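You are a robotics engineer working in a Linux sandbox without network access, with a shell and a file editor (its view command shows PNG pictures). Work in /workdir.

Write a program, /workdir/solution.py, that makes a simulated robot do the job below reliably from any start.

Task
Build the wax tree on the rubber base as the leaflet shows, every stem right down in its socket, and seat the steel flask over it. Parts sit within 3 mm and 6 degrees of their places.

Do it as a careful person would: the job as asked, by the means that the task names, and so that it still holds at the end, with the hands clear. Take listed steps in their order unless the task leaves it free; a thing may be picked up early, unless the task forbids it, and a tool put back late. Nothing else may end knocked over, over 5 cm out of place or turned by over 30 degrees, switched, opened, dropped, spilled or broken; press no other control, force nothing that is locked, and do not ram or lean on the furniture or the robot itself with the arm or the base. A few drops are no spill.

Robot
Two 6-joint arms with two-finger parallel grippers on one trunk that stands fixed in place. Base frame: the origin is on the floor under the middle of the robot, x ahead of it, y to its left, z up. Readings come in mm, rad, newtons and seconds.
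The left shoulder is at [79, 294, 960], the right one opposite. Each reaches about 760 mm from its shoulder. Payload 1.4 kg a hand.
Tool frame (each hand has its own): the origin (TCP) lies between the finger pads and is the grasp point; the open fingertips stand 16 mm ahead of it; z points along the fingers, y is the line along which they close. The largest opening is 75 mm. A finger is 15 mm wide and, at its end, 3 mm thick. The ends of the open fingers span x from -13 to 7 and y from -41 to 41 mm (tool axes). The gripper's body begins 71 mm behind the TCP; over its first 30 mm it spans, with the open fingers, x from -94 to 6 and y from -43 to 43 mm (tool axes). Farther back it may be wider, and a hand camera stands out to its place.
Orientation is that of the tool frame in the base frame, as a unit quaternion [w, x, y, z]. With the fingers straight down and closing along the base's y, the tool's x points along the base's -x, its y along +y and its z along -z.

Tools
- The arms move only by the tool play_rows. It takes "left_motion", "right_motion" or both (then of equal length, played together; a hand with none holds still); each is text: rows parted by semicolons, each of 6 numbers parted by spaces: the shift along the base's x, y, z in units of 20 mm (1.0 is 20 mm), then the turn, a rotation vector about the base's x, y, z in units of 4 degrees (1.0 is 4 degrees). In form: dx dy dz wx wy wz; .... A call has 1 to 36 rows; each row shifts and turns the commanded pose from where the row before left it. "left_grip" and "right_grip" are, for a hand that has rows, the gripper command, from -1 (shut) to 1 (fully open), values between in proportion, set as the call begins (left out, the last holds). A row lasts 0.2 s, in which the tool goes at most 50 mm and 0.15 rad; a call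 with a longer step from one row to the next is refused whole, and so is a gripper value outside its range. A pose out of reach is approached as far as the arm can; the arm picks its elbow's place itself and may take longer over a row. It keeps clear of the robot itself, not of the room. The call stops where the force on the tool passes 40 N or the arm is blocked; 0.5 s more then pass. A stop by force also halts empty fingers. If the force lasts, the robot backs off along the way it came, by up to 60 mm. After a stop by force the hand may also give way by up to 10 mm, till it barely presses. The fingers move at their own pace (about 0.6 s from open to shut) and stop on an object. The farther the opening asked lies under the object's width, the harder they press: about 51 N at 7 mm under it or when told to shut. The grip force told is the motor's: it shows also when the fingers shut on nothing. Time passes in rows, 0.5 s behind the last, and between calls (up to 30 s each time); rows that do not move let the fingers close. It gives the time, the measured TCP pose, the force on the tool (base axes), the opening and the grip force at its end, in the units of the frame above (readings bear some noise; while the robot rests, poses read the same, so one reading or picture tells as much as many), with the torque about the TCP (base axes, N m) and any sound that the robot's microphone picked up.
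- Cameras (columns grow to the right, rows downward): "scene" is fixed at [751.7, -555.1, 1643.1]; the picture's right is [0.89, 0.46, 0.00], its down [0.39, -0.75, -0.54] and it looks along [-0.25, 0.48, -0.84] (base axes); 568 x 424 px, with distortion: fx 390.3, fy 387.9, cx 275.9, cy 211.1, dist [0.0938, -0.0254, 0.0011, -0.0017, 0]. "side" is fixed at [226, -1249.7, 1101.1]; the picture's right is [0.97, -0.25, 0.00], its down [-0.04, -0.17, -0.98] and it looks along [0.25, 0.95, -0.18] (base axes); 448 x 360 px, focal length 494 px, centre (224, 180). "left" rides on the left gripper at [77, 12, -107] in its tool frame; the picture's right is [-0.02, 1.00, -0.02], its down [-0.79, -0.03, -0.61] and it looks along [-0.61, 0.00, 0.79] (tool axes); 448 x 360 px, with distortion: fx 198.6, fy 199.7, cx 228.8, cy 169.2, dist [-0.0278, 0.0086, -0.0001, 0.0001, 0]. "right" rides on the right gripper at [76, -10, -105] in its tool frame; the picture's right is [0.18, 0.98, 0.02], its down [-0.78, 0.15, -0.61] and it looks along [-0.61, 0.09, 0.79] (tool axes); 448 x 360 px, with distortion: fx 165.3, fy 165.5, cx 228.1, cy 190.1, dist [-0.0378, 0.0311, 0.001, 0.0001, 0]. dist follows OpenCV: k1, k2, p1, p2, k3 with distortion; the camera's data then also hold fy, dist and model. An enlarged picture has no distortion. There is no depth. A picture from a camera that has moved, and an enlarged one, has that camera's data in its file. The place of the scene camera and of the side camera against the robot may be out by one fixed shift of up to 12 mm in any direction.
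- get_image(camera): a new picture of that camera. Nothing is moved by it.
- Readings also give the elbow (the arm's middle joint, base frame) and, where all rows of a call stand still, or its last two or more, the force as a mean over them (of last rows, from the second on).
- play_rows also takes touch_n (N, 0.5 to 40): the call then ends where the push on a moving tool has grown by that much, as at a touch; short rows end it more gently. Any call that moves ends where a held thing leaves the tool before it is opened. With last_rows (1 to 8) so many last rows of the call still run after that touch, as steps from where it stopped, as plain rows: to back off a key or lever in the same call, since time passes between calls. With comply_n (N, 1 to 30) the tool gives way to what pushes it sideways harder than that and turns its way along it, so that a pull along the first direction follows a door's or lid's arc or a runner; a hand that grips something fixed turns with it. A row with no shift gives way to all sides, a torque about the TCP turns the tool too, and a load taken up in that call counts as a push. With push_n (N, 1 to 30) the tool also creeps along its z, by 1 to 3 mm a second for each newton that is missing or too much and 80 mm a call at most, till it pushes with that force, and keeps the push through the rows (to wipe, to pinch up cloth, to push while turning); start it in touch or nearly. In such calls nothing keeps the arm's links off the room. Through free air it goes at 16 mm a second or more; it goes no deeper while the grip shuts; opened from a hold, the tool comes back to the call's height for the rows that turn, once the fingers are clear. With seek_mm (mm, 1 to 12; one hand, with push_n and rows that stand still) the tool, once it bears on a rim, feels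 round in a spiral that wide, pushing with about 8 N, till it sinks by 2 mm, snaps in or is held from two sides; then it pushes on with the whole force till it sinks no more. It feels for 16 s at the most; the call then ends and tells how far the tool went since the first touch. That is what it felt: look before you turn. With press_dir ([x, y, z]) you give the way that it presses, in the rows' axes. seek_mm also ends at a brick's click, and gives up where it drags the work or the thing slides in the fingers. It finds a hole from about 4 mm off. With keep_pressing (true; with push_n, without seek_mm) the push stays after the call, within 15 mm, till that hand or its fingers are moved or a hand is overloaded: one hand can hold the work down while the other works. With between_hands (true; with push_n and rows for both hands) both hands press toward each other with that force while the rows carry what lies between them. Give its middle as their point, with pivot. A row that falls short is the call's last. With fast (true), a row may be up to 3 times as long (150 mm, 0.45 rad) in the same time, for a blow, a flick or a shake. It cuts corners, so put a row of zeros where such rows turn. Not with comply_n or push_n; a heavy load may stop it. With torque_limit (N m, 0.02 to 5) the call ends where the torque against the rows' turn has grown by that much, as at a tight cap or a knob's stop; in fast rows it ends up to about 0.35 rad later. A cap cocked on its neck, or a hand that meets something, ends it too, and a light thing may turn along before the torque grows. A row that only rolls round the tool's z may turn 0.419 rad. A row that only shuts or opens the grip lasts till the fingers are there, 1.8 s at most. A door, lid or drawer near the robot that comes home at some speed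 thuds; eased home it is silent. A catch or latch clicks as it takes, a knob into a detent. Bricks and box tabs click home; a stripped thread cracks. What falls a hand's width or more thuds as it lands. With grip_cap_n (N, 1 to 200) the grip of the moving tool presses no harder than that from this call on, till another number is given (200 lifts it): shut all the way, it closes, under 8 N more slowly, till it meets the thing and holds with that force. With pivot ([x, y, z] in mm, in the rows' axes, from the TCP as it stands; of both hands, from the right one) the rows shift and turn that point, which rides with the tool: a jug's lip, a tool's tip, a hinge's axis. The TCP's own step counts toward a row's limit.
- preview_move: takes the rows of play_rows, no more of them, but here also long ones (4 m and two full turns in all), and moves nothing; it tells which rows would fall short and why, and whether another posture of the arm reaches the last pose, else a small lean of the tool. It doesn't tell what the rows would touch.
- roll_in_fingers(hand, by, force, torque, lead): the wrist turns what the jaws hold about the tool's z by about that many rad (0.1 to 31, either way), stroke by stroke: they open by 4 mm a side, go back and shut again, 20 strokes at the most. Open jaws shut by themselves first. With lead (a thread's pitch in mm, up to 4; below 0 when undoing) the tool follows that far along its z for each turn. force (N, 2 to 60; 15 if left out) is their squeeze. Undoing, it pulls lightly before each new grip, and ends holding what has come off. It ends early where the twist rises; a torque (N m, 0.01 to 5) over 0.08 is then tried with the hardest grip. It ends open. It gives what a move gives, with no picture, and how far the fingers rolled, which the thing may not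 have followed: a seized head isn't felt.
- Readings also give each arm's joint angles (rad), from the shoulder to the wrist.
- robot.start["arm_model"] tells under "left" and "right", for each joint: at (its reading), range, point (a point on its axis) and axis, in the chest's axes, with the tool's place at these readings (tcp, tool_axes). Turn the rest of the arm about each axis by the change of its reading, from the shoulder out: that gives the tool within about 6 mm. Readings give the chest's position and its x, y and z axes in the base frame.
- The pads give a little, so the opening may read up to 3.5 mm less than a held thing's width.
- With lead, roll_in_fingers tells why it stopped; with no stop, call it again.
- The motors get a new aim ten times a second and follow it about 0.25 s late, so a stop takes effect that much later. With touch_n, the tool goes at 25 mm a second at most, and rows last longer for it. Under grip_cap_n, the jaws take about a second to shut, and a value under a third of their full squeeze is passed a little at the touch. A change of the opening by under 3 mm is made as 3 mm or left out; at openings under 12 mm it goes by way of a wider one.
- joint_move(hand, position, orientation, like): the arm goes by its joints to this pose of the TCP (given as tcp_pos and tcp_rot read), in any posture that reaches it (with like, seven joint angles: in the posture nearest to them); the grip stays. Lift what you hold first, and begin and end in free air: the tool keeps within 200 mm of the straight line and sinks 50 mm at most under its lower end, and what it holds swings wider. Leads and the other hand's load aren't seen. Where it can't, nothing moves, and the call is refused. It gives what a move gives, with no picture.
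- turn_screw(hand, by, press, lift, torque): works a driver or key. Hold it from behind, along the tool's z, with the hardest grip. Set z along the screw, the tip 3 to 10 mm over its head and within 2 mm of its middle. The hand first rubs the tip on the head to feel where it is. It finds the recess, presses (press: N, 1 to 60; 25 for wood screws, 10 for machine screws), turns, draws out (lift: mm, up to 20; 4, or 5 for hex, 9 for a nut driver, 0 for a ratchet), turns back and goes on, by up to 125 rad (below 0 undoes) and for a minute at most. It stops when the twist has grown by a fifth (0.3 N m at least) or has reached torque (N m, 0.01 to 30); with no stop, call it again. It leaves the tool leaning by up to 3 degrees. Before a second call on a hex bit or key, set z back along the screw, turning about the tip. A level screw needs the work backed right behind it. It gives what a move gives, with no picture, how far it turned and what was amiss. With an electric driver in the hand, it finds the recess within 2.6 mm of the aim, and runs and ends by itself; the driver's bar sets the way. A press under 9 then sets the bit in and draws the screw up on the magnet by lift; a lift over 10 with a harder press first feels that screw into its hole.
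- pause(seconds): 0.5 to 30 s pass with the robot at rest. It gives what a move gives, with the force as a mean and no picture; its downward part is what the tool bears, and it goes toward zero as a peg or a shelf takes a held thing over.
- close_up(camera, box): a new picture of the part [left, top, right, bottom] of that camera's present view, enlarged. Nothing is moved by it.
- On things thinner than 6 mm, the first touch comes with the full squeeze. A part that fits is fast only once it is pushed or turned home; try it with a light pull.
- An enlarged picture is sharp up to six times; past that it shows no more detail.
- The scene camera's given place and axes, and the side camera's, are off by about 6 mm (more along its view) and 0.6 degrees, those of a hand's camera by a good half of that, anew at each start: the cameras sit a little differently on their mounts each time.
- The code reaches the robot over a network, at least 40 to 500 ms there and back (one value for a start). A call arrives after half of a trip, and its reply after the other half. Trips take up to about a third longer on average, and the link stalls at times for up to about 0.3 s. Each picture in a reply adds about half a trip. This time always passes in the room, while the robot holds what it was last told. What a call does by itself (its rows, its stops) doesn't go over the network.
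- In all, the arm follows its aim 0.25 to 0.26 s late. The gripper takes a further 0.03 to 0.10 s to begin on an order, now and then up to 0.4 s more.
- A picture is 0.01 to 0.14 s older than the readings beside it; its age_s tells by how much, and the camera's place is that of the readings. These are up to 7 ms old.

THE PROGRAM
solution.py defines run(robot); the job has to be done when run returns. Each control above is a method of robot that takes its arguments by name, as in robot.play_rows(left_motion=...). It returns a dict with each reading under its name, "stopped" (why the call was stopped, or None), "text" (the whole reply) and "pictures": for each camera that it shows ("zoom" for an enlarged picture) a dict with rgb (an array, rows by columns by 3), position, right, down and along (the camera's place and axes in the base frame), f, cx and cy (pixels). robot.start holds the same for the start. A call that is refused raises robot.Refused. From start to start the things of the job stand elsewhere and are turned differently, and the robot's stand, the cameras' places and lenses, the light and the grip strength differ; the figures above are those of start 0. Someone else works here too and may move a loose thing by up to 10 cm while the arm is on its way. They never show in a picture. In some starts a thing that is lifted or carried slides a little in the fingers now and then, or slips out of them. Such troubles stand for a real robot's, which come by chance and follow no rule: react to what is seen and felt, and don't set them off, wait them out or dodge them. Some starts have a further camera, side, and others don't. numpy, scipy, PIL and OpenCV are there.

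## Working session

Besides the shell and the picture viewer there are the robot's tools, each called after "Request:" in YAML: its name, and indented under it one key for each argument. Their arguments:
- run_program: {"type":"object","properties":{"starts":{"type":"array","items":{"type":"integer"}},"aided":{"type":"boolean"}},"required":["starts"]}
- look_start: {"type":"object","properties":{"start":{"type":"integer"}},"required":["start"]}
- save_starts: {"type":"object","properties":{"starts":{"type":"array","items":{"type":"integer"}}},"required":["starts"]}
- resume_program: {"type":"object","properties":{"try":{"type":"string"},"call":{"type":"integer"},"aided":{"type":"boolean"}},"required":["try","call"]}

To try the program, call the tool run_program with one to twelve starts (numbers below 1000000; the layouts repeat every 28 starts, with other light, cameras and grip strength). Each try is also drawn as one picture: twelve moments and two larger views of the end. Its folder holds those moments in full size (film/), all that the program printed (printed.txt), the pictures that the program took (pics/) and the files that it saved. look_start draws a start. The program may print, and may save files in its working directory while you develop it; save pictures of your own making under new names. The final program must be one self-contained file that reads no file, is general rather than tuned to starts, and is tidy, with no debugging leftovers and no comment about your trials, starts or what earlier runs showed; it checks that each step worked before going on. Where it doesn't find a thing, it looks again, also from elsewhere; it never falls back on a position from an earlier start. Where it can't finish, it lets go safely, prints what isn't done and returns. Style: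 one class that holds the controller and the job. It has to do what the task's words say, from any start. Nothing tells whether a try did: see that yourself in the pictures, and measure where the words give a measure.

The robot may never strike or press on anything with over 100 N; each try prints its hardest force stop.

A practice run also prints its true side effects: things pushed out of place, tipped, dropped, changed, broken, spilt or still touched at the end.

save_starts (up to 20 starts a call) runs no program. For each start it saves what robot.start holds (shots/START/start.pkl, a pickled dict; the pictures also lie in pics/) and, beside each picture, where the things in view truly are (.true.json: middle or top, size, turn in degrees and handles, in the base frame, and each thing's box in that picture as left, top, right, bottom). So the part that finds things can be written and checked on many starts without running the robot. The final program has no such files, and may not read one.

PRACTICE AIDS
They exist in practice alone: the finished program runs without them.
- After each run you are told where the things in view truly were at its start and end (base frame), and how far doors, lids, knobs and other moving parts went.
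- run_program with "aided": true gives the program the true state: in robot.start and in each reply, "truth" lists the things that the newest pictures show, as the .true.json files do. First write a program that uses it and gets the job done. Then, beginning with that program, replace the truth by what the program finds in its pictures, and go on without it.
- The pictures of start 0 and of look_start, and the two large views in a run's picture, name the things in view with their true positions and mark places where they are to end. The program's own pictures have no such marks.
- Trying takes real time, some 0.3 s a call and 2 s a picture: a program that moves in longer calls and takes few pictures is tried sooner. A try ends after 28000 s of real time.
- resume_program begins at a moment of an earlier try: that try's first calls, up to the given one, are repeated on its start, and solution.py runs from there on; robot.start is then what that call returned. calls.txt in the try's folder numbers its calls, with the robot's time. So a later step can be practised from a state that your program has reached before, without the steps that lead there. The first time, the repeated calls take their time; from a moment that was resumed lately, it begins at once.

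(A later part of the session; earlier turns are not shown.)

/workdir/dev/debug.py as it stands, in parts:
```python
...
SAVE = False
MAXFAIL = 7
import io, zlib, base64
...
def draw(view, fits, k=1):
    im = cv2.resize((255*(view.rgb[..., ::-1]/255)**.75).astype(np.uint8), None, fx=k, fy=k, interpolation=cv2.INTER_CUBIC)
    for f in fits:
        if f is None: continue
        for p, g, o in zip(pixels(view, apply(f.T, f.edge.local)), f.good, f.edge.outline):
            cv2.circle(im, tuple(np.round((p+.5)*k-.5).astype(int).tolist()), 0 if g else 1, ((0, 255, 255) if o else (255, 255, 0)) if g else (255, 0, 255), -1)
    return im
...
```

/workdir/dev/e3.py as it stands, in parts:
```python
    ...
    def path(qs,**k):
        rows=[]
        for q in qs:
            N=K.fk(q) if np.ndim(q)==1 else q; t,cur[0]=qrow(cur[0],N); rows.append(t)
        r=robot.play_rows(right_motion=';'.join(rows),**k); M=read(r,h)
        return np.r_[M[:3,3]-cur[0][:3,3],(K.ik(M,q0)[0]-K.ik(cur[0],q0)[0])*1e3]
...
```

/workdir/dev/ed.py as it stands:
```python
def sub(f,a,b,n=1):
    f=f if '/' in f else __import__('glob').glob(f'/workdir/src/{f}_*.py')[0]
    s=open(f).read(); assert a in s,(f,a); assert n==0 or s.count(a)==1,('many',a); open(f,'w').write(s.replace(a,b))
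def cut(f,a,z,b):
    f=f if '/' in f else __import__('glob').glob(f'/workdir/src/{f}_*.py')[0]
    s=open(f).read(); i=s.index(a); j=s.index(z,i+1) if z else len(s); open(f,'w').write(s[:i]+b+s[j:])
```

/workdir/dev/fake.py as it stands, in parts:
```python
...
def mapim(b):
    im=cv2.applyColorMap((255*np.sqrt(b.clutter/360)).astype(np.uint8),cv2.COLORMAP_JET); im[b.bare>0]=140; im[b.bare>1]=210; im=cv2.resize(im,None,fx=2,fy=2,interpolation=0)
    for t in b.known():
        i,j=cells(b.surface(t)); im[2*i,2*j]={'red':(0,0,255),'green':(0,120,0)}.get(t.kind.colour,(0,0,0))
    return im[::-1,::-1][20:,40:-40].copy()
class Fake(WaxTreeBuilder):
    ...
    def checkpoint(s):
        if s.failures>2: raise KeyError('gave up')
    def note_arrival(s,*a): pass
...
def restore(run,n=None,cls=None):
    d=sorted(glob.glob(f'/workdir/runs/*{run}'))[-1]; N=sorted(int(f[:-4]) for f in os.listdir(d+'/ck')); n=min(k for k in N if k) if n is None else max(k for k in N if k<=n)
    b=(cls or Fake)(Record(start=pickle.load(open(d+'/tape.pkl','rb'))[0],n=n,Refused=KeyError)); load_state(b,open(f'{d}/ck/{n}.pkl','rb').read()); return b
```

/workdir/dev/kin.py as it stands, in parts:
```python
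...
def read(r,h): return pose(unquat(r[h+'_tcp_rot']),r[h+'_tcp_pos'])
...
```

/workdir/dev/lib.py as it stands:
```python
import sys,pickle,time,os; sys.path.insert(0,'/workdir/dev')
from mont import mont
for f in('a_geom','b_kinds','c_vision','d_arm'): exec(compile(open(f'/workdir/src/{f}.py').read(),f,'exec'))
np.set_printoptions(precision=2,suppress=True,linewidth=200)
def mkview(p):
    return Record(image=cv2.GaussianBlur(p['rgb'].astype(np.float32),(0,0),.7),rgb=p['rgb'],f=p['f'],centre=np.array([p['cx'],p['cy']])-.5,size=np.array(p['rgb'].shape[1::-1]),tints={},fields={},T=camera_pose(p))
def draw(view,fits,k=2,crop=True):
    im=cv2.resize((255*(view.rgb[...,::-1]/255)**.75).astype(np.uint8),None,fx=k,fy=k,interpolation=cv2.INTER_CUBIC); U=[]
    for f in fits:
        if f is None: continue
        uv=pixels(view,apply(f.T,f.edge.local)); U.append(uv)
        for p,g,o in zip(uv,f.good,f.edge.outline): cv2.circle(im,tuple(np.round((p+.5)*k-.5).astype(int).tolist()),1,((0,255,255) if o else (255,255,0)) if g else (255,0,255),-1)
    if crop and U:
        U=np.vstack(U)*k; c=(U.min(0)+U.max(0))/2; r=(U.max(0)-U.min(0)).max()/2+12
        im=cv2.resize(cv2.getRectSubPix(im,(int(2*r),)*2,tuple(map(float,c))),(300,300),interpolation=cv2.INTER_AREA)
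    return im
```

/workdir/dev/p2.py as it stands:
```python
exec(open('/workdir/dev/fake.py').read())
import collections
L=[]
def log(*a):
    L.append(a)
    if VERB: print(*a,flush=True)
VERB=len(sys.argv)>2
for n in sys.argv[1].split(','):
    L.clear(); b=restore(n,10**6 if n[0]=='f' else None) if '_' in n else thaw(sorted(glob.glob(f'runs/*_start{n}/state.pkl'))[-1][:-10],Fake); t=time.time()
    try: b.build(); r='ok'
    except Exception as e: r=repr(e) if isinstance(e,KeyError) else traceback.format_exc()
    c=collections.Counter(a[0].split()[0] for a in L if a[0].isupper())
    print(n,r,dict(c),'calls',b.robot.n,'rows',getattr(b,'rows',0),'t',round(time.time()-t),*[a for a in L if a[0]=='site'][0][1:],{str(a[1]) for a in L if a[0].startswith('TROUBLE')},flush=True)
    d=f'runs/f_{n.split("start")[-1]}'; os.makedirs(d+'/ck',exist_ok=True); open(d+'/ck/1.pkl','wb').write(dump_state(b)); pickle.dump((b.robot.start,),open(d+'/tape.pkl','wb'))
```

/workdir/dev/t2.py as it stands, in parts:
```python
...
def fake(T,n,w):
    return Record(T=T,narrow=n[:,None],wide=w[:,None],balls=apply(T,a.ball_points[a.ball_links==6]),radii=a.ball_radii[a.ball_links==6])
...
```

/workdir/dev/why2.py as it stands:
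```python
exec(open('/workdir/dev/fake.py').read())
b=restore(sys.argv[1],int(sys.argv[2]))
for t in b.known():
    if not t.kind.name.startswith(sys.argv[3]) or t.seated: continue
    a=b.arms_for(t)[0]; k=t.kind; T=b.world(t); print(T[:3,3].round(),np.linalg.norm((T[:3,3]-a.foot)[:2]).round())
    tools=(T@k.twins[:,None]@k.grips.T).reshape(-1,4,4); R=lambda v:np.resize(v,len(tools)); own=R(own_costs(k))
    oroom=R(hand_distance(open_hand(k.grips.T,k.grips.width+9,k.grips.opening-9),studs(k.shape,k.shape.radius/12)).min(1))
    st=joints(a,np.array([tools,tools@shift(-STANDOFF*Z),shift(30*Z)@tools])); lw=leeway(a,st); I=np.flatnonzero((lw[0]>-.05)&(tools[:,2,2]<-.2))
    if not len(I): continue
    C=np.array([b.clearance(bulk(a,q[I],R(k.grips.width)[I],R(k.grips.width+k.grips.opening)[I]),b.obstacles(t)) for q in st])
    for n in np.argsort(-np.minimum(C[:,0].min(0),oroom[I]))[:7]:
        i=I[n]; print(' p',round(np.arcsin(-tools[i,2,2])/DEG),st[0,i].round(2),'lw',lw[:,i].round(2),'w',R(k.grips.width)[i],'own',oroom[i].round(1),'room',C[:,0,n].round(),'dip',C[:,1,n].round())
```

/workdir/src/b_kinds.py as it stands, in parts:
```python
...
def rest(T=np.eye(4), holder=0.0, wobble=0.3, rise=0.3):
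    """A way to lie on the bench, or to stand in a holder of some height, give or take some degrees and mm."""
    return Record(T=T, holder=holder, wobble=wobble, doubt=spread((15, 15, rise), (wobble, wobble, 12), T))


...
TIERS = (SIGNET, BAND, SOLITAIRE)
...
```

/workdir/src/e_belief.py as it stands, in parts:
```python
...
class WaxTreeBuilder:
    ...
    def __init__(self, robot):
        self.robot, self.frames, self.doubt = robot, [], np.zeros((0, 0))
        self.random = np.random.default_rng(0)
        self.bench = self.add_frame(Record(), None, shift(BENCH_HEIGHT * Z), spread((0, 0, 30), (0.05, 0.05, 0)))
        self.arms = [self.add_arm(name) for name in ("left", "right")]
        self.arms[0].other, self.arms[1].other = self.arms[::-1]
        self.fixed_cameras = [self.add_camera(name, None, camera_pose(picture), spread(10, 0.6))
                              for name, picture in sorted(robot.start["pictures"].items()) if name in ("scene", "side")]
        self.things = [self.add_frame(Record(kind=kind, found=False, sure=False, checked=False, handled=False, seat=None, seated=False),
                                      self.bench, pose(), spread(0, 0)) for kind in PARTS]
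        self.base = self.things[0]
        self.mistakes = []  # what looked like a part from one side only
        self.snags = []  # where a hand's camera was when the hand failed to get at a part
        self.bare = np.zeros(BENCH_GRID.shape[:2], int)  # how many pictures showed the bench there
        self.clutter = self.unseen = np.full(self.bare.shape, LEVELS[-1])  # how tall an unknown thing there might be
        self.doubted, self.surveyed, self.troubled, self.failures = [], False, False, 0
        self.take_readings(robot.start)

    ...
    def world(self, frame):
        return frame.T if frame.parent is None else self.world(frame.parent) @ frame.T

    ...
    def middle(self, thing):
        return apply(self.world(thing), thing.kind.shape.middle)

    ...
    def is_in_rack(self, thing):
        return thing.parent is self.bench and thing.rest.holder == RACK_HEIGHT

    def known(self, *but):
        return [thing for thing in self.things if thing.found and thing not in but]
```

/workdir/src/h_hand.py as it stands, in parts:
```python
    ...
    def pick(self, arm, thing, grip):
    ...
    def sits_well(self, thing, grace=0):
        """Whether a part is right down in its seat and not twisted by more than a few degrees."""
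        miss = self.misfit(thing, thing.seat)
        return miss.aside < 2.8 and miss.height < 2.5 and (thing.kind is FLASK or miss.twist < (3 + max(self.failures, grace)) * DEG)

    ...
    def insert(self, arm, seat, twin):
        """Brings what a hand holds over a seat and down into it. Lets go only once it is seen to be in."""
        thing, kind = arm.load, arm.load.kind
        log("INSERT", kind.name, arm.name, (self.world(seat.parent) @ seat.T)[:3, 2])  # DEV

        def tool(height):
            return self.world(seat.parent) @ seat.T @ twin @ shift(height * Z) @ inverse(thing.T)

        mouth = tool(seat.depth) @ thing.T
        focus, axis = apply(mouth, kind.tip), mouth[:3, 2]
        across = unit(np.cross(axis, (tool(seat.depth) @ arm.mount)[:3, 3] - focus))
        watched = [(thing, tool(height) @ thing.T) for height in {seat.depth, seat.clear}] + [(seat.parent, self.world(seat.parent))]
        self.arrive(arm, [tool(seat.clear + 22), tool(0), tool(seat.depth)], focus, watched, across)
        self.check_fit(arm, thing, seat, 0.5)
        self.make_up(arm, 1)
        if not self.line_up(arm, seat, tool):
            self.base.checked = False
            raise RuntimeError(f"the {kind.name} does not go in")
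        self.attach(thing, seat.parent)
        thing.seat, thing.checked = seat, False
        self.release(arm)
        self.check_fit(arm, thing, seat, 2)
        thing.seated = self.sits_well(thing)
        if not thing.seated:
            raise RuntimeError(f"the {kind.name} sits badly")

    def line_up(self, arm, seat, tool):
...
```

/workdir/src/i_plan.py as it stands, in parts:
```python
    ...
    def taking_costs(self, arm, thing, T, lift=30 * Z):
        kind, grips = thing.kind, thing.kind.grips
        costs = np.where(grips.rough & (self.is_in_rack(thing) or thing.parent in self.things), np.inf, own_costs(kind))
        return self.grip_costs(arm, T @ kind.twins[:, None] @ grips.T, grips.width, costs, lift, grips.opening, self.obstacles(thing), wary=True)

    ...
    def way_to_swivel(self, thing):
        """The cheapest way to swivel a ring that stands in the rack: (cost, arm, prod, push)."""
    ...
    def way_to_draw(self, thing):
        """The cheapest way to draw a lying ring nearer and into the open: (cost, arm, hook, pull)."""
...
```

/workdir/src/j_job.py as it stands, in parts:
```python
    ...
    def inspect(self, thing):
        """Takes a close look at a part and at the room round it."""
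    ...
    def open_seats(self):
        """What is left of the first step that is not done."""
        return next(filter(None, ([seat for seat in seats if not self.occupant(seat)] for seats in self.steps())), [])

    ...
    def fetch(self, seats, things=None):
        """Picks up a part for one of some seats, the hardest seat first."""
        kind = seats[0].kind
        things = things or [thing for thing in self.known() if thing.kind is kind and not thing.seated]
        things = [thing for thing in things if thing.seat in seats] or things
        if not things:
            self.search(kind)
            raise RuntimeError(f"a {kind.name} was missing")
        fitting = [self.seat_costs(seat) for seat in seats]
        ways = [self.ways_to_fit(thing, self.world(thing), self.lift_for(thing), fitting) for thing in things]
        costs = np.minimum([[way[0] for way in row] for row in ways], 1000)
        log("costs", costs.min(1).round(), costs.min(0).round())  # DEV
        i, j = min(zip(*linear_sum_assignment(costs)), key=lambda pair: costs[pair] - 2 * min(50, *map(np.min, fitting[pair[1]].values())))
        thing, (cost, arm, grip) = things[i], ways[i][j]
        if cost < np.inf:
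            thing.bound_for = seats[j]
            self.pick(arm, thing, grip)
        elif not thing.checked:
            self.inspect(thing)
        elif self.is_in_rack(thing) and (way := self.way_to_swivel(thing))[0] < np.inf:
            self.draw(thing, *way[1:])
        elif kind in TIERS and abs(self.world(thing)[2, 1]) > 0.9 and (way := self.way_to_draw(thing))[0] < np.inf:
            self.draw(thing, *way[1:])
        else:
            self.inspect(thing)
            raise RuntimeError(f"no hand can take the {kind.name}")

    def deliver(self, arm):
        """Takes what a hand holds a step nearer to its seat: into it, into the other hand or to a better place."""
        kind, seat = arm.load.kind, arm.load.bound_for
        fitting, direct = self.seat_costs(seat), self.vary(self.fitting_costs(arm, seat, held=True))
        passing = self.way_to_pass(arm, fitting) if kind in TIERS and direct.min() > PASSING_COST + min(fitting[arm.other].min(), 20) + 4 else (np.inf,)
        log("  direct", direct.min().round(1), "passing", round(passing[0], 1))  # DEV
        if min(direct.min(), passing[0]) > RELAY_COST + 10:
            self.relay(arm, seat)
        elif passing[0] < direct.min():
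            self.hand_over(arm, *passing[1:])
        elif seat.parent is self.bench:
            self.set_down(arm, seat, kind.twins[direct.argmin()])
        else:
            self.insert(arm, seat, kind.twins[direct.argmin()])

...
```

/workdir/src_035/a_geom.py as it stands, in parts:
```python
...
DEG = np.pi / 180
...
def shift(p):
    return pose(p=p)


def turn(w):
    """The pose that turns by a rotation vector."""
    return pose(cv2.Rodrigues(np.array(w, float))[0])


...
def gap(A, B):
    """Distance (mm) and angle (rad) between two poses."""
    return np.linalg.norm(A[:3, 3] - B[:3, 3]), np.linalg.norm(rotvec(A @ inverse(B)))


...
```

```bash
cd /workdir && export OMP_NUM_THREADS=1 OPENBLAS_NUM_THREADS=1 && cat /tmp/a.txt | tail -2; for r in f_44 f_45; do python3 dev/why2.py $r 1 "" 2>&1 | grep -v "^ p" ; done; python3 dev/why2.py f_44 1 sol | head -20;  python3 dev/why2.py f_45 1 wide | head; cat > /tmp/m.py <<'E'
exec(open('/workdir/dev/fake.py').read())
cv2.imwrite('v/a.png',np.hstack([mapim(restore(r,1)) for r in ('f_44','f_45')]))
E
python3 /tmp/m.py
```

```text
035_start45 ok {'PICK': 13, 'SET': 4, 'INSERT': 9, 'PASS': 4, 'INSPECT': 15, 'DRAW': 15} calls 760 rows 5303 t 82 [ 537. -115.] 77 46 [435. -90.] set()
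035_start47 ok {'PICK': 18, 'SET': 1, 'INSERT': 17, 'PASS': 6, 'INSPECT': 2, 'DRAW': 2, 'END': 1} calls 877 rows 4819 t 58 [517.   6.] 60 20 [395.  15.] set()
[ 648. -283.  731.] 589.0
[509. 198. 761.] 461.0
[509. 197. 761.] 461.0
[ 571. -314.  734.] 511.0
[ 451. -383.  735.] 399.0
[464. 197. 765.] 417.0
[517. 110. 765.] 495.0
[465. 154. 765.] 430.0
[517. 110. 765.] 495.0
[465. 154. 765.] 430.0
[516.  65. 765.] 513.0
[509. 198. 761.] 461.0
 p 57 [ 0.08 -0.45  0.94  1.17 -0.57 -0.93] lw [0.61 0.5  0.54] w 3.3499999999999996 own 3.1 room [ 3. 20.  9.] dip [27. 15.  0.]
 p 48 [ 0.11 -0.26  0.65  1.43 -0.7  -0.81] lw [0.35 0.2  0.29] w 3.3499999999999996 own 3.1 room [ 3. 21.  7.] dip [39.  0.  9.]
 p 60 [ 0.04 -0.22  0.45  1.62 -0.45 -0.99] lw [ 0.15 -0.05  0.09] w 3.3499999999999996 own 3.3 room [ 3. 19.  9.] dip [0. 0. 0.]
 p 57 [-0.52 -0.3   0.64  1.52  0.51  1.52] lw [0.26 0.1  0.19] w 3.3499999999999996 own 3.1 room [3. 9. 8.] dip [3. 0. 0.]
 p 49 [ 0.11 -0.56  1.24  0.78 -0.72 -0.89] lw [0.57 0.57 0.57] w 3.3499999999999996 own 3.3 room [ 2. 21.  7.] dip [44.  3. 14.]
 p 48 [ 0.1  -0.27  0.67  1.42 -0.7  -0.81] lw [0.36 0.21 0.3 ] w 3.3499999999999996 own 2.1 room [ 2. 22.  9.] dip [37.  0.  7.]
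 p 60 [-0.52 -0.55  1.12  1.04  0.52  1.52] lw [0.54 0.59 0.54] w 3.3499999999999996 own 3.3 room [2. 5. 9.] dip [22.  0.  0.]
[509. 197. 761.] 461.0
 p 57 [-0.52 -0.39  0.81  1.28  0.57  0.84] lw [0.5  0.38 0.43] w 3.3499999999999996 own 3.1 room [ 3. 20.  9.] dip [12.  0.  0.]
 p 50 [ 0.12 -0.53  1.2   0.92 -0.7  -1.55] lw [0.51 0.58 0.51] w 3.3499999999999996 own 2.9 room [ 3. 21.  8.] dip [138.   0.  84.]
 p 48 [ 0.12 -0.34  0.83  1.36 -0.7  -1.55] lw [0.42 0.28 0.36] w 3.3499999999999996 own 3.1 room [ 3. 21.  7.] dip [55.  0. 25.]
 p 57 [ 0.07 -0.38  0.79  1.4  -0.53 -1.6 ] lw [0.37 0.24 0.31] w 3.3499999999999996 own 3.1 room [ 3. 20.  9.] dip [22.  0.  0.]
 p 48 [-0.55 -0.15  0.42  1.6   0.68  0.72] lw [ 0.18 -0.04  0.13] w 3.3499999999999996 own 3.1 room [ 2. 22.  7.] dip [0. 0. 0.]
 p 60 [ 0.07 -0.6   1.22  0.94 -0.53 -1.6 ] lw [0.46 0.5  0.46] w 3.3499999999999996 own 3.3 room [ 2. 19.  9.] dip [101.   0.  54.]
 p 42 [-0.57 -0.32  0.81  1.23  0.83  0.63] lw [0.45 0.41 0.45] w 3.3499999999999996 own 2.2 room [ 2. 16.  7.] dip [0. 0. 0.]
[465. 154. 765.] 430.0
 p 50 [-0.03 -0.19  0.48  1.67 -0.6  -0.94] lw [ 0.1  -0.12  0.05] w 3.9299999999999997 own 1.7 room [ 1. 18. 11.] dip [43. 12. 13.]
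 p 50 [-0.71 -0.6   1.31  0.99  0.68  1.35] lw [0.6  0.61 0.6 ] w 3.9299999999999997 own 1.7 room [ 1. 21. 10.] dip [329. 296. 299.]
 p 57 [-0.67 -0.81  1.66  0.53  0.55  1.42] lw [0.64 0.69 0.64] w 3.9299999999999997 own 1.8 room [ 1. 21. 11.] dip [ 32. 248.   2.]
 p 60 [-0.07 -0.37  0.73  1.47 -0.46 -1.04] lw [0.31 0.17 0.24] w 3.9299999999999997 own 1.8 room [ 0. 21. 12.] dip [41.  0. 11.]
 p 49 [-0.69 -0.85  1.9   0.08  0.59  1.42] lw [0.62 0.57 0.62] w 3.9299999999999997 own 1.9 room [ 0. 22.  9.] dip [311. 242. 281.]
 p 48 [-0.72 -0.71  1.58  0.59  0.73  1.34] lw [0.56 0.55 0.56] w 3.9299999999999997 own 0.6 room [ 0. 23. 11.] dip [332. 256. 302.]
 p 55 [-0.62 -0.94  1.98  0.04  0.38  1.5 ] lw [0.54 0.48 0.54] w 3.9299999999999997 own 0.2 room [ 0. 22. 11.] dip [285. 213. 217.]
[465. 154. 765.] 430.0
 p 57 [-0.68 -0.76  1.55  0.77  0.57  2.08] lw [-0.02  0.04 -0.02] w 3.9299999999999997 own 1.8 room [ 2. 23. 13.] dip [305. 283. 275.]
```

View /workdir/v/a.png

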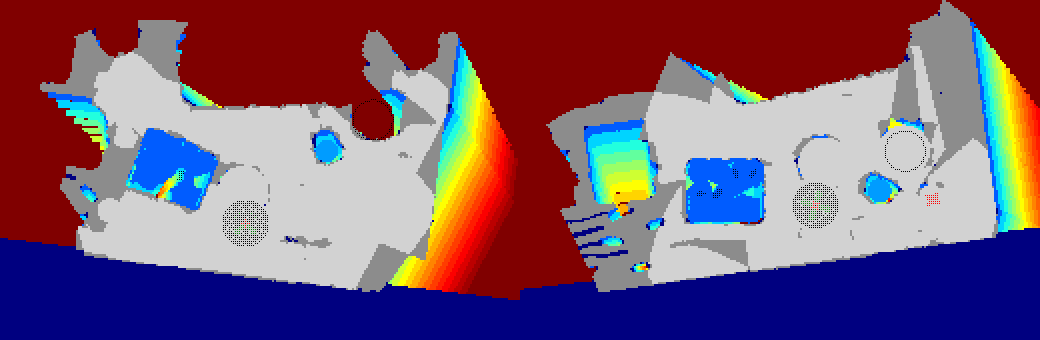

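```bash
cd /workdir && export OMP_NUM_THREADS=1 OPENBLAS_NUM_THREADS=1 && cat /tmp/a.txt | tail -2 && cat > /tmp/e.py <<'E'
exec(open('/workdir/dev/ed.py').read())
cut('j',"            self.pick(arm, thing, grip)\n        elif not thing.checked:","    def deliver(",'''            return self.pick(arm, thing, grip)
        way = (np.inf,)
        if thing.checked and self.is_in_rack(thing):
            way = self.way_to_swivel(thing)
        elif thing.checked and kind in TIERS and abs(self.world(thing)[2, 1]) > 0.9:
            way = self.way_to_draw(thing)
        if way[0] < np.inf:
            self.draw(thing, *way[1:])
        else:
            self.inspect(thing)
        raise RuntimeError(f"no hand could take the {kind.name}")

''')
sub('h',"(3 + max(self.failures, grace))","(3 + max(thing.refits, grace))")
sub('h','''        if not thing.seated:
            raise RuntimeError(f"the {kind.name} sits badly")''','''        if not thing.seated:
            thing.refits += 1
            raise RuntimeError(f"the {kind.name} sits badly")''')
sub('e',"seat=None, seated=False)","seat=None, seated=False, refits=0)")
E
python3 /tmp/e.py; sed -i 's/^MAXFAIL = 7/MAXFAIL = 10/' dev/debug.py; sed -i 's/s.failures>2/s.failures>6/' dev/fake.py
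(python3 dev/p2.py 035_start45,035_start47 > /tmp/a.txt 2>&1 &) ; python3 dev/p2.py 035_start74,035_start44 > /tmp/b.txt 2>&1; sleep 30; cat /tmp/a.txt /tmp/b.txt
```

```text
035_start45 ok {'PICK': 13, 'SET': 4, 'INSERT': 9, 'PASS': 4, 'INSPECT': 15, 'DRAW': 15} calls 760 rows 5303 t 82 [ 537. -115.] 77 46 [435. -90.] set()
035_start47 ok {'PICK': 18, 'SET': 1, 'INSERT': 17, 'PASS': 6, 'INSPECT': 2, 'DRAW': 2, 'END': 1} calls 877 rows 4819 t 58 [517.   6.] 60 20 [395.  15.] set()
035_start45 KeyError('gave up') {'PICK': 13, 'SET': 4, 'INSERT': 9, 'PASS': 4, 'INSPECT': 4, 'TROUBLE': 7, 'DRAW': 3} calls 610 rows 3780 t 95 [ 537. -115.] 77 46 [435. -90.] {'no hand could take the wide band'}
035_start49 ok {'PICK': 15, 'SET': 1, 'INSERT': 14, 'PASS': 5, 'END': 3, 'INSPECT': 15, 'DRAW': 15} calls 878 rows 6046 t 65 [477.  62.] 42 20 [365.  30.] set()
035_start50 KeyError('gave up') {'PICK': 12, 'SET': 1, 'END': 2, 'INSERT': 9, 'PASS': 4, 'ASIDE': 2, 'SEARCH': 3, 'TROUBLE': 3} calls 588 rows 3338 t 70 [535.  85.] 102 32 [475. -35.] {'a wide band was missing'}
035_start74 KeyError('gave up') {'PICK': 5, 'SET': 1, 'INSERT': 4, 'PASS': 2, 'INSPECT': 7, 'TROUBLE': 7} calls 383 rows 1376 t 41 [493. -98.] 39 20 [400.   0.] {'no hand could take the signet ring'}
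035_start44 KeyError('gave up') {'PICK': 15, 'SET': 1, 'INSERT': 14, 'PASS': 5, 'END': 2, 'INSPECT': 4, 'TROUBLE': 7, 'DRAW': 3} calls 754 rows 4325 t 63 [469.  39.] 32 19 [390.  35.] {'no hand could take the solitaire'}
```

```bash
cd /workdir && export OMP_NUM_THREADS=1 OPENBLAS_NUM_THREADS=1 && cat > /tmp/w.py <<'E'
exec(open('/workdir/dev/fake.py').read())
for r in sys.argv[1:]:
  b=restore(r,1); k=b.open_seats()[0].kind; print(r,k.name,'failures',b.failures)
  for t in b.known():
    if t.kind is k and not t.seated:
        T=b.world(t); print(' ',T[:3,3].round(),[np.linalg.norm((T[:3,3]-a.foot)[:2]).round() for a in b.arms], t.rest.holder, t.rest in k.rests, 'neigh',sorted((round(gap(T,b.world(o))[0]),o.kind.name[:3]) for o in b.known(t))[:4])
        for clear in (0,1):
            c=b.clutter
            if clear: b.clutter=np.minimum(c,17)
            print('   ',[round(min(99,*[b.taking_costs(a,t,shift(T[:3,3])@turn(y*DEG*Z)@shift(-T[:3,3])@T).min() for a in b.arms])) for y in range(0,180,15)]); b.clutter=c
E
python3 /tmp/w.py f_45 f_49 f_44 f_74; python3 dev/p2.py 035_start50 v | tail -32 | cut -c1-200
```

```text
f_45 wide band failures 7
  [465. 154. 765.] [np.float64(430.0), np.float64(609.0)] 17.0 True neigh [(1, 'wid'), (43, 'sol'), (68, 'sol'), (68, 'sol')]
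    [99, 99, 99, 99, 99, 99, 99, 99, 99, 99, 99, 99]
    [99, 99, 99, 99, 99, 99, 99, 99, 99, 99, 99, 99]
  [465. 154. 765.] [np.float64(430.0), np.float64(608.0)] 17.0 True neigh [(1, 'wid'), (43, 'sol'), (68, 'sol'), (68, 'sol')]
    [99, 99, 99, 99, 99, 99, 99, 99, 99, 99, 99, 99]
    [99, 99, 99, 99, 99, 99, 99, 99, 99, 99, 99, 99]
f_49 solitaire failures 0
  [390. 299. 763.] [np.float64(330.0), np.float64(684.0)] 17.0 True neigh [(0, 'sol'), (252, 'sig'), (257, 'wid'), (258, 'sig')]
    [99, 99, 99, 99, 99, 99, 99, 99, 99, 99, 99, 99]
    [99, 99, 99, 99, 99, 99, 99, 99, 99, 99, 99, 99]
  [390. 299. 763.] [np.float64(330.0), np.float64(684.0)] 17.0 True neigh [(0, 'sol'), (252, 'sig'), (257, 'wid'), (258, 'sig')]
    [99, 99, 99, 99, 99, 99, 99, 99, 99, 99, 99, 99]
    [99, 99, 99, 99, 99, 99, 99, 99, 99, 99, 99, 99]
f_44 solitaire failures 7
  [509. 198. 761.] [np.float64(461.0), np.float64(670.0)] 17.0 True neigh [(1, 'sol'), (179, 'sig'), (186, 'wid'), (198, 'sol')]
    [99, 99, 99, 99, 99, 99, 99, 99, 99, 99, 99, 99]
    [99, 99, 99, 99, 99, 99, 99, 99, 99, 99, 99, 99]
  [509. 197. 761.] [np.float64(461.0), np.float64(670.0)] 17.0 True neigh [(1, 'sol'), (179, 'sig'), (185, 'wid'), (197, 'sol')]
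    [99, 99, 99, 99, 99, 99, 99, 99, 99, 99, 99, 99]
    [99, 99, 99, 99, 99, 99, 99, 99, 99, 99, 99, 99]
f_74 signet ring failures 7
  [691.  31. 747.] [np.float64(686.0), np.float64(713.0)] 0.0 True neigh [(188, 'wid'), (192, 'wid'), (194, 'wid'), (206, 'sol')]
    [99, 99, 99, 99, 99, 99, 99, 99, 99, 99, 99, 99]
    [99, 99, 99, 99, 99, 99, 99, 99, 99, 99, 99, 99]
  [571. 238. 747.] [np.float64(515.0), np.float64(742.0)] 0.0 True neigh [(57, 'sol'), (68, 'sol'), (98, 'wid'), (104, 'sol')]
    [99, 99, 99, 99, 99, 99, 99, 99, 12, 15, 13, 11]
    [99, 99, 99, 99, 99, 99, 99, 99, 4, 4, 4, 4]
INSERT wide band left [-0.55  0.15  0.82]
costs [40. 40.] [40. 40.]
PICK wide band [520. 193. 769.] left 7.9 [-0.5 -0.  -0.9  5.  -0.  14. ] pitch 60
  dock [528] 0 [  0.  -0. -35.] [-0.  0.  0.] F [ 3. -0.  0.]
  dock [531] 0.0 [ 0.  0. -0.] [-0.  0.  0.] F [ 3. -0.  0.]
  closed 7.9 0.0
  in hand [-0.  0. -0.  0.  0. -0.]
  direct inf passing inf
ASIDE wide band 0.9673082798154177
costs [40.] [40. 40.]
PICK wide band [505. 280. 768.] left 7.9 [-0.3  0.  -0.9  5.   0.  14. ] pitch 69
  dock [546] 0 [  0.   0. -35.] [ 0. -0. -0.] F [ 3. -0.  0.]
  dock [549] 0.0 [0. 0. 0.] [ 0. -0. -0.] F [ 3. -0.  0.]
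  closed 7.9 0.0
  in hand [ 0.  0.  0.  0. -0.  0.]
  direct inf passing inf
ASIDE wide band 0.9588686001844676
SEARCH wide band
TROUBLE [569] a wide band was missing
SEARCH wide band
TROUBLE [578] a wide band was missing
SEARCH wide band
TROUBLE [588] a wide band was missing
SEARCH wide band
TROUBLE [598] a wide band was missing
SEARCH wide band
TROUBLE [608] a wide band was missing
SEARCH wide band
TROUBLE [618] a wide band was missing
SEARCH wide band
TROUBLE [628] a wide band was missing
035_start50 KeyError('gave up') {'PICK': 12, 'SET': 1, 'END': 2, 'INSERT': 9, 'PASS': 4, 'ASIDE': 2, 'SEARCH': 7, 'TROUBLE': 7} calls 628 rows 4040 t 46 [535.  85.] 102 32 [475. -35.] {'a wide band wa
```

```bash
cd /workdir && export OMP_NUM_THREADS=1 OPENBLAS_NUM_THREADS=1 && diff src_035/f_look.py src/f_look.py; for r in 44 45 49; do echo == $r; grep -n "identify.*True\|MISTAKE\|bearings\|^missing" runs/035_start$r/log.txt | grep -v "signet\|hub\|base\|flask\|sprue" | head -22 | cut -c1-110; done
```

```text
11c11
<         if len(seen) <= len(points) / 2:
---
>         if len(seen) <= len(points) / 4:
103,104c103,104
<         """Which of some poses of a part explains best how both hands' cameras show some parts. The first is preferred."""
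<         points, scores = np.vstack([self.surface(mark) for mark in marks]), np.zeros(len(poses))
---
>         """Which of some poses of a part explains best how both hands' cameras show some parts. Those like the first are preferred."""
>         points, scores = np.vstack([self.surface(mark) for mark in marks]), np.array([gap(T, poses[0])[1] for T in poses]) * (0.1 - 0.15 * len(marks))
126c126,127
<         poses = [pads @ turn(angle * DEG * Y) @ inverse(pads) @ thing.T for angle in (0, -12, 12, -24, 24, -36, 36)]
---
>         axes = [Y] + arm.grip.rough * [X, Z, unit(X + Z), unit(X - Z)]
>         poses = [thing.T] + [pads @ turn(angle * DEG * axis) @ inverse(pads) @ thing.T for axis in axes for angle in (-12, 12, -24, 24, -36, 36)]
251c252
<                 top = plain_area(view, row[level, near], column[level, near])
---
>                 top = plain_area(view, row[level, near], column[level, near], 0 if level else 9)
== 44
2:  bearings scene False 0
14:    [10] identify scene wide band [609. 277. 741.] 0.94 True
16:    [11] identify scene wide band [543. 264. 741.] 0.9 True
19:    [13] identify scene wide band [579. 201. 741.] 0.89 True
21:    [14] identify scene wide band [564. 171. 741.] 0.86 True
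23:    [15] identify scene solitaire [567. 315. 739.] 0.86 True
26:    [17] identify scene solitaire [597. 253. 739.] 0.76 True
29:    [19] identify scene solitaire [530. 232. 739.] 0.77 True
31:    [20] identify scene solitaire [515. 190. 739.] 0.79 True
54:  bearings left True 3
70:  bearings right 4 5
89:  bearings scene 5 5
98:  bearings left 5 5
106:  bearings right 2 2
115:  bearings left 5 5
124:  bearings right 4 5
152:  bearings left 2 2
155:  bearings right 2 2
702:  bearings left 1 1
705:  bearings right 2 2
1109:  bearings left 1 1
1111:    [903] identify left wide band [319.  -5. 733.] 0.94 True
== 45
2:  bearings scene False 0
18:    [12] identify scene wide band [539. 232. 744.] 0.94 True
20:    [13] identify scene wide band [539. 196. 744.] 0.91 True
22:    [14] identify scene wide band [487. 196. 744.] 0.9 True
26:    [17] identify scene wide band [485. 144. 744.] 0.97 True
28:    [18] identify scene solitaire [485. 237. 743.] 0.82 True
30:    [19] identify scene solitaire [539. 153. 743.] 0.85 True
33:    [21] identify scene solitaire [542. 107. 743.] 0.89 True
35:    [22] identify scene solitaire [484.  98. 743.] 0.84 True
50:  bearings left 3 3
61:  bearings right 5 5
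72:  bearings scene 5 5
78:  bearings left 5 5
84:  bearings right 5 5
90:  bearings left 5 5
97:  bearings right 5 5
98:missing [] unsure ['solitaire', 'wide band', 'solitaire', 'wide band']
123:  bearings right 1 1
126:  bearings left 2 2
590:  bearings right True 2
593:  bearings left 2 2
756:  bearings left 2 2
== 49
2:  bearings scene False 0
14:    [8] identify scene wide band [305. 406. 737.] 0.95 True
16:    [9] identify scene wide band [357. 420. 737.] 0.96 True
20:    [12] identify scene wide band [337. 318. 737.] 0.95 True
22:    [13] identify scene solitaire [317. 369. 735.] 0.91 True
25:    [15] identify scene solitaire [384. 347. 735.] 0.92 True
28:    [17] identify scene solitaire [351. 278. 735.] 0.89 True
30:    [18] identify scene solitaire [402. 296. 735.] 0.92 True
51:  bearings left 5 5
61:    [51] identify left wide band [375. 394. 738.] 0.96 True
69:  bearings right 5 5
78:  bearings scene 5 5
84:  bearings left 5 5
89:  bearings right 4 4
95:  bearings left 5 5
101:  bearings right 5 5
102:missing [] unsure ['solitaire', 'solitaire']
128:  bearings left 2 2
131:  bearings right 2 2
494:  bearings left 2 2
497:  bearings right 2 2
591:  bearings left 3 3
```

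```bash
cd /workdir && export OMP_NUM_THREADS=1 OPENBLAS_NUM_THREADS=1 && cat > /tmp/w2.py <<'E'
exec(open('/workdir/dev/fake.py').read())
for d in sorted(glob.glob('runs/03[0-9]_start*')):
  if not os.path.exists(d+'/ck') or len(os.listdir(d+'/ck'))<2: continue
  try: b=restore(d[5:])
  except Exception as e: continue
  K=b.known(); print(d[5:],[(s.kind.name[:3],t.kind.name[:3],b.middle(s).round().tolist(),s.sure,t.sure) for s,t in itertools.combinations(K,2) if gap(b.world(s),b.world(t))[0]<20], sum(not t.sure for t in K))
E
python3 /tmp/w2.py; sed -n 48,102p runs/035_start49/log.txt | cut -c1-120
```

```text
030_start29 [] 0
030_start31 [('sol', 'sol', [510.0, 199.0, 765.0], True, True), ('sol', 'sol', [510.0, 199.0, 765.0], True, True), ('sol', 'sol', [510.0, 198.0, 765.0], True, True)] 0
030_start32 [] 0
030_start34 [] 0
030_start35 [] 0
030_start36 [] 0
030_start37 [('sol', 'sol', [486.0, 264.0, 773.0], True, True)] 0
030_start39 [] 0
030_start41 [('sol', 'sol', [489.0, 46.0, 760.0], True, True)] 0
034_start43 [] 0
034_start46 [] 0
035_start33 [] 0
035_start44 [('sol', 'sol', [509.0, 198.0, 757.0], False, False)] 3
035_start45 [('sol', 'sol', [517.0, 110.0, 760.0], False, False), ('wid', 'wid', [465.0, 154.0, 759.0], False, False)] 4
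035_start47 [] 0
035_start48 [] 0
035_start49 [('sol', 'sol', [390.0, 299.0, 758.0], False, False)] 2
035_start50 [] 0
035_start51 [('sol', 'sol', [536.0, 350.0, 764.0], False, False)] 2
035_start53 [] 0
035_start54 [] 0
035_start55 [] 1
035_start74 [] 2
      [38] left solita q0.95 n135 s0/0 m1 [-1.9 -2.  -0.4  0.1  0.   0.3]
      [39] left signet q0.93 n214 s23/23 m1 [-0.5 -2.3 -1.1 -0.1  0.1  0.4]
      [40] left wide b q1.00 n73 s0/0 m1 [-1.7  0.  -2.4  0.2 -0.   0.1]
  bearings left 5 5
      [41] left base q0.99 n505 s0/0 m3 [-0.1 -0.6 -1.1 -0.1  0.1 -0. ]
      [42] left solita q0.84 n122 s0/0 m1 [-0.9  0.8 -0.5 -0.3 -0.   0.2]
      [43] left wide b q0.96 n83 s0/0 m1 [ 1.4 -0.  -2.8  0.1  0.   0.2]
      [44] left wide b q1.00 n98 s0/0 m1 [-1.3 -1.1 -1.5  0.5  0.1  0. ]
      [45] left signet q0.96 n172 s14/14 m1 [ 0.8 -2.9 -2.1 -0.2  0.2 -0.2]
      [46] left hub q0.88 n261 s0/0 m1 [ 0.7 -1.9 -2.3 -0.1 -0.  -0.1]
      [47] left signet q0.91 n146 s10/10 m1 [-0.  -3.6  2.3  0.3  0.2  0.2]
      [48] left signet q0.82 n124 s14/14 m1 [ 1.5 -1.5 -1.4  0.1  0.1 -0.3]
      [51] left finger q0.96 n93 s0/0 m0 [-0.2  0.3 -2.4  0.1 -0.1 -0.2]
    [51] identify left wide band [375. 394. 738.] 0.96 True
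      [53] left finger q0.90 n271 s0/0 m9 [ 0.4 -0.1 -1.3 -0.1  0.2 -0.8]
      [58] right finger q0.78 n246 s0/0 m4 [ 1.4 -1.4 -1.6 -0.4  0.3  0.5]
      [59] right base q0.97 n688 s0/0 m4 [-17.2  -1.5  -7.9   1.8   1.8  -3.2]
      [60] right signet q0.93 n214 s23/23 m8 [-4.  -0.6 -9.3  0.2  2.8  0.1]
      [61] right hub q0.97 n372 s0/0 m3 [-0.4 -0.9 -0.7  0.1 -0.2  0.2]
      [62] right solita q0.90 n186 s0/0 m9 [ 1.6  1.3  2.4  0.1  0.1 -0. ]
      [63] right wide b q0.96 n130 s0/0 m3 [ 0.2 -1.9 -1.6 -0.  -0.8  0.1]
  bearings right 5 5
      [64] right hub q0.91 n501 s0/0 m1 [-0.2 -0.7 -1.  -0.1  0.1 -0.1]
      [65] right wide b q0.87 n100 s0/0 m1 [ 1.6 -0.4 -0.6 -0.2 -0.  -0.2]
      [68] right finger q0.81 n279 s0/0 m4 [ 0.4  0.3 -0.9  0.   0.3  0.4]
      [73] scene flask q0.95 n696 s0/0 m1 [-0.  -0.7  1.8 -0.   0.  -0.6]
      [74] scene sprue q0.97 n238 s0/0 m0 [-0.1  0.   0.1  0.  -0.1  0. ]
      [75] scene base q0.98 n752 s0/0 m1 [ 0.3  0.3 -0.5  0.1 -0.  -0. ]
      [76] scene hub q0.93 n322 s0/0 m0 [-0.5  1.6 -3.   0.  -0.   0. ]
      [77] scene signet q0.94 n147 s17/17 m1 [ 4.9 -6.9  2.5  0.  -0.  -0.1]
  bearings scene 5 5
      [79] left base q0.98 n670 s0/0 m1 [ 1.6 -0.4  0.7 -0.2  0.1  0.4]
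      [80] left sprue q0.94 n330 s0/0 m1 [-0.4  0.1 -0.2 -0.1 -0.  -0.1]
      [81] left solita q0.95 n129 s0/0 m0 [ 0.1  0.3 -0.   0.  -0.  -0.1]
      [82] left signet q0.91 n256 s28/28 m3 [-1.1 -3.2 -1.4 -0.1 -0.   0.2]
      [83] left wide b q1.00 n75 s0/0 m1 [-1.5 -0.6 -3.5  0.1 -0.   0. ]
  bearings left 5 5
      [86] right hub q0.92 n454 s0/0 m2 [-2.1 -5.6 -2.2 -0.6  0.5 -0.2]
      [87] right signet q0.84 n179 s15/15 m1 [ 3.3 -2.   2.4  0.   0.2  0. ]
      [88] right hub q0.92 n371 s0/0 m1 [ 0.4  0.2 -0.7  0.2  0.2 -0.1]
      [89] right signet q0.92 n148 s16/16 m3 [-2.1 -1.9 -0.9 -0.3 -0.1  0.3]
  bearings right 4 4
      [92] left base q0.98 n672 s0/0 m0 [ 0.   0.   0.1 -0.   0.  -0. ]
      [93] left sprue q0.93 n359 s0/0 m0 [ 0.  -0.1 -0.1 -0.1  0.   0. ]
      [94] left solita q0.97 n128 s0/0 m0 [ 0.   0.  -0.   0.  -0.1 -0. ]
      [95] left signet q0.92 n261 s27/27 m1 [-1.  -2.6 -1.  -0.  -0.   0.1]
      [96] left wide b q1.00 n73 s0/0 m1 [-1.3 -0.6 -3.2  0.  -0.   0. ]
  bearings left 5 5
      [99] right hub q0.90 n556 s0/0 m0 [-2.9  2.5  0.4  0.3  0.5 -0.2]
      [100] right signet q0.82 n140 s15/15 m2 [ 1.5 -1.1  2.7  0.  -0.1 -0.1]
      [101] right solita q0.91 n143 s0/0 m1 [-0.3  0.7  0.4 -0.  -0.1 -0. ]
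      [102] right wide b q0.98 n98 s0/0 m2 [ 1.  -2.9 -1.1 -0.1  0.1 -0. ]
      [103] right hub q0.95 n460 s0/0 m0 [ 0.3  0.2 -0.9  0.1 -0.  -0.1]
  bearings right 5 5
missing [] unsure ['solitaire', 'solitaire']
```

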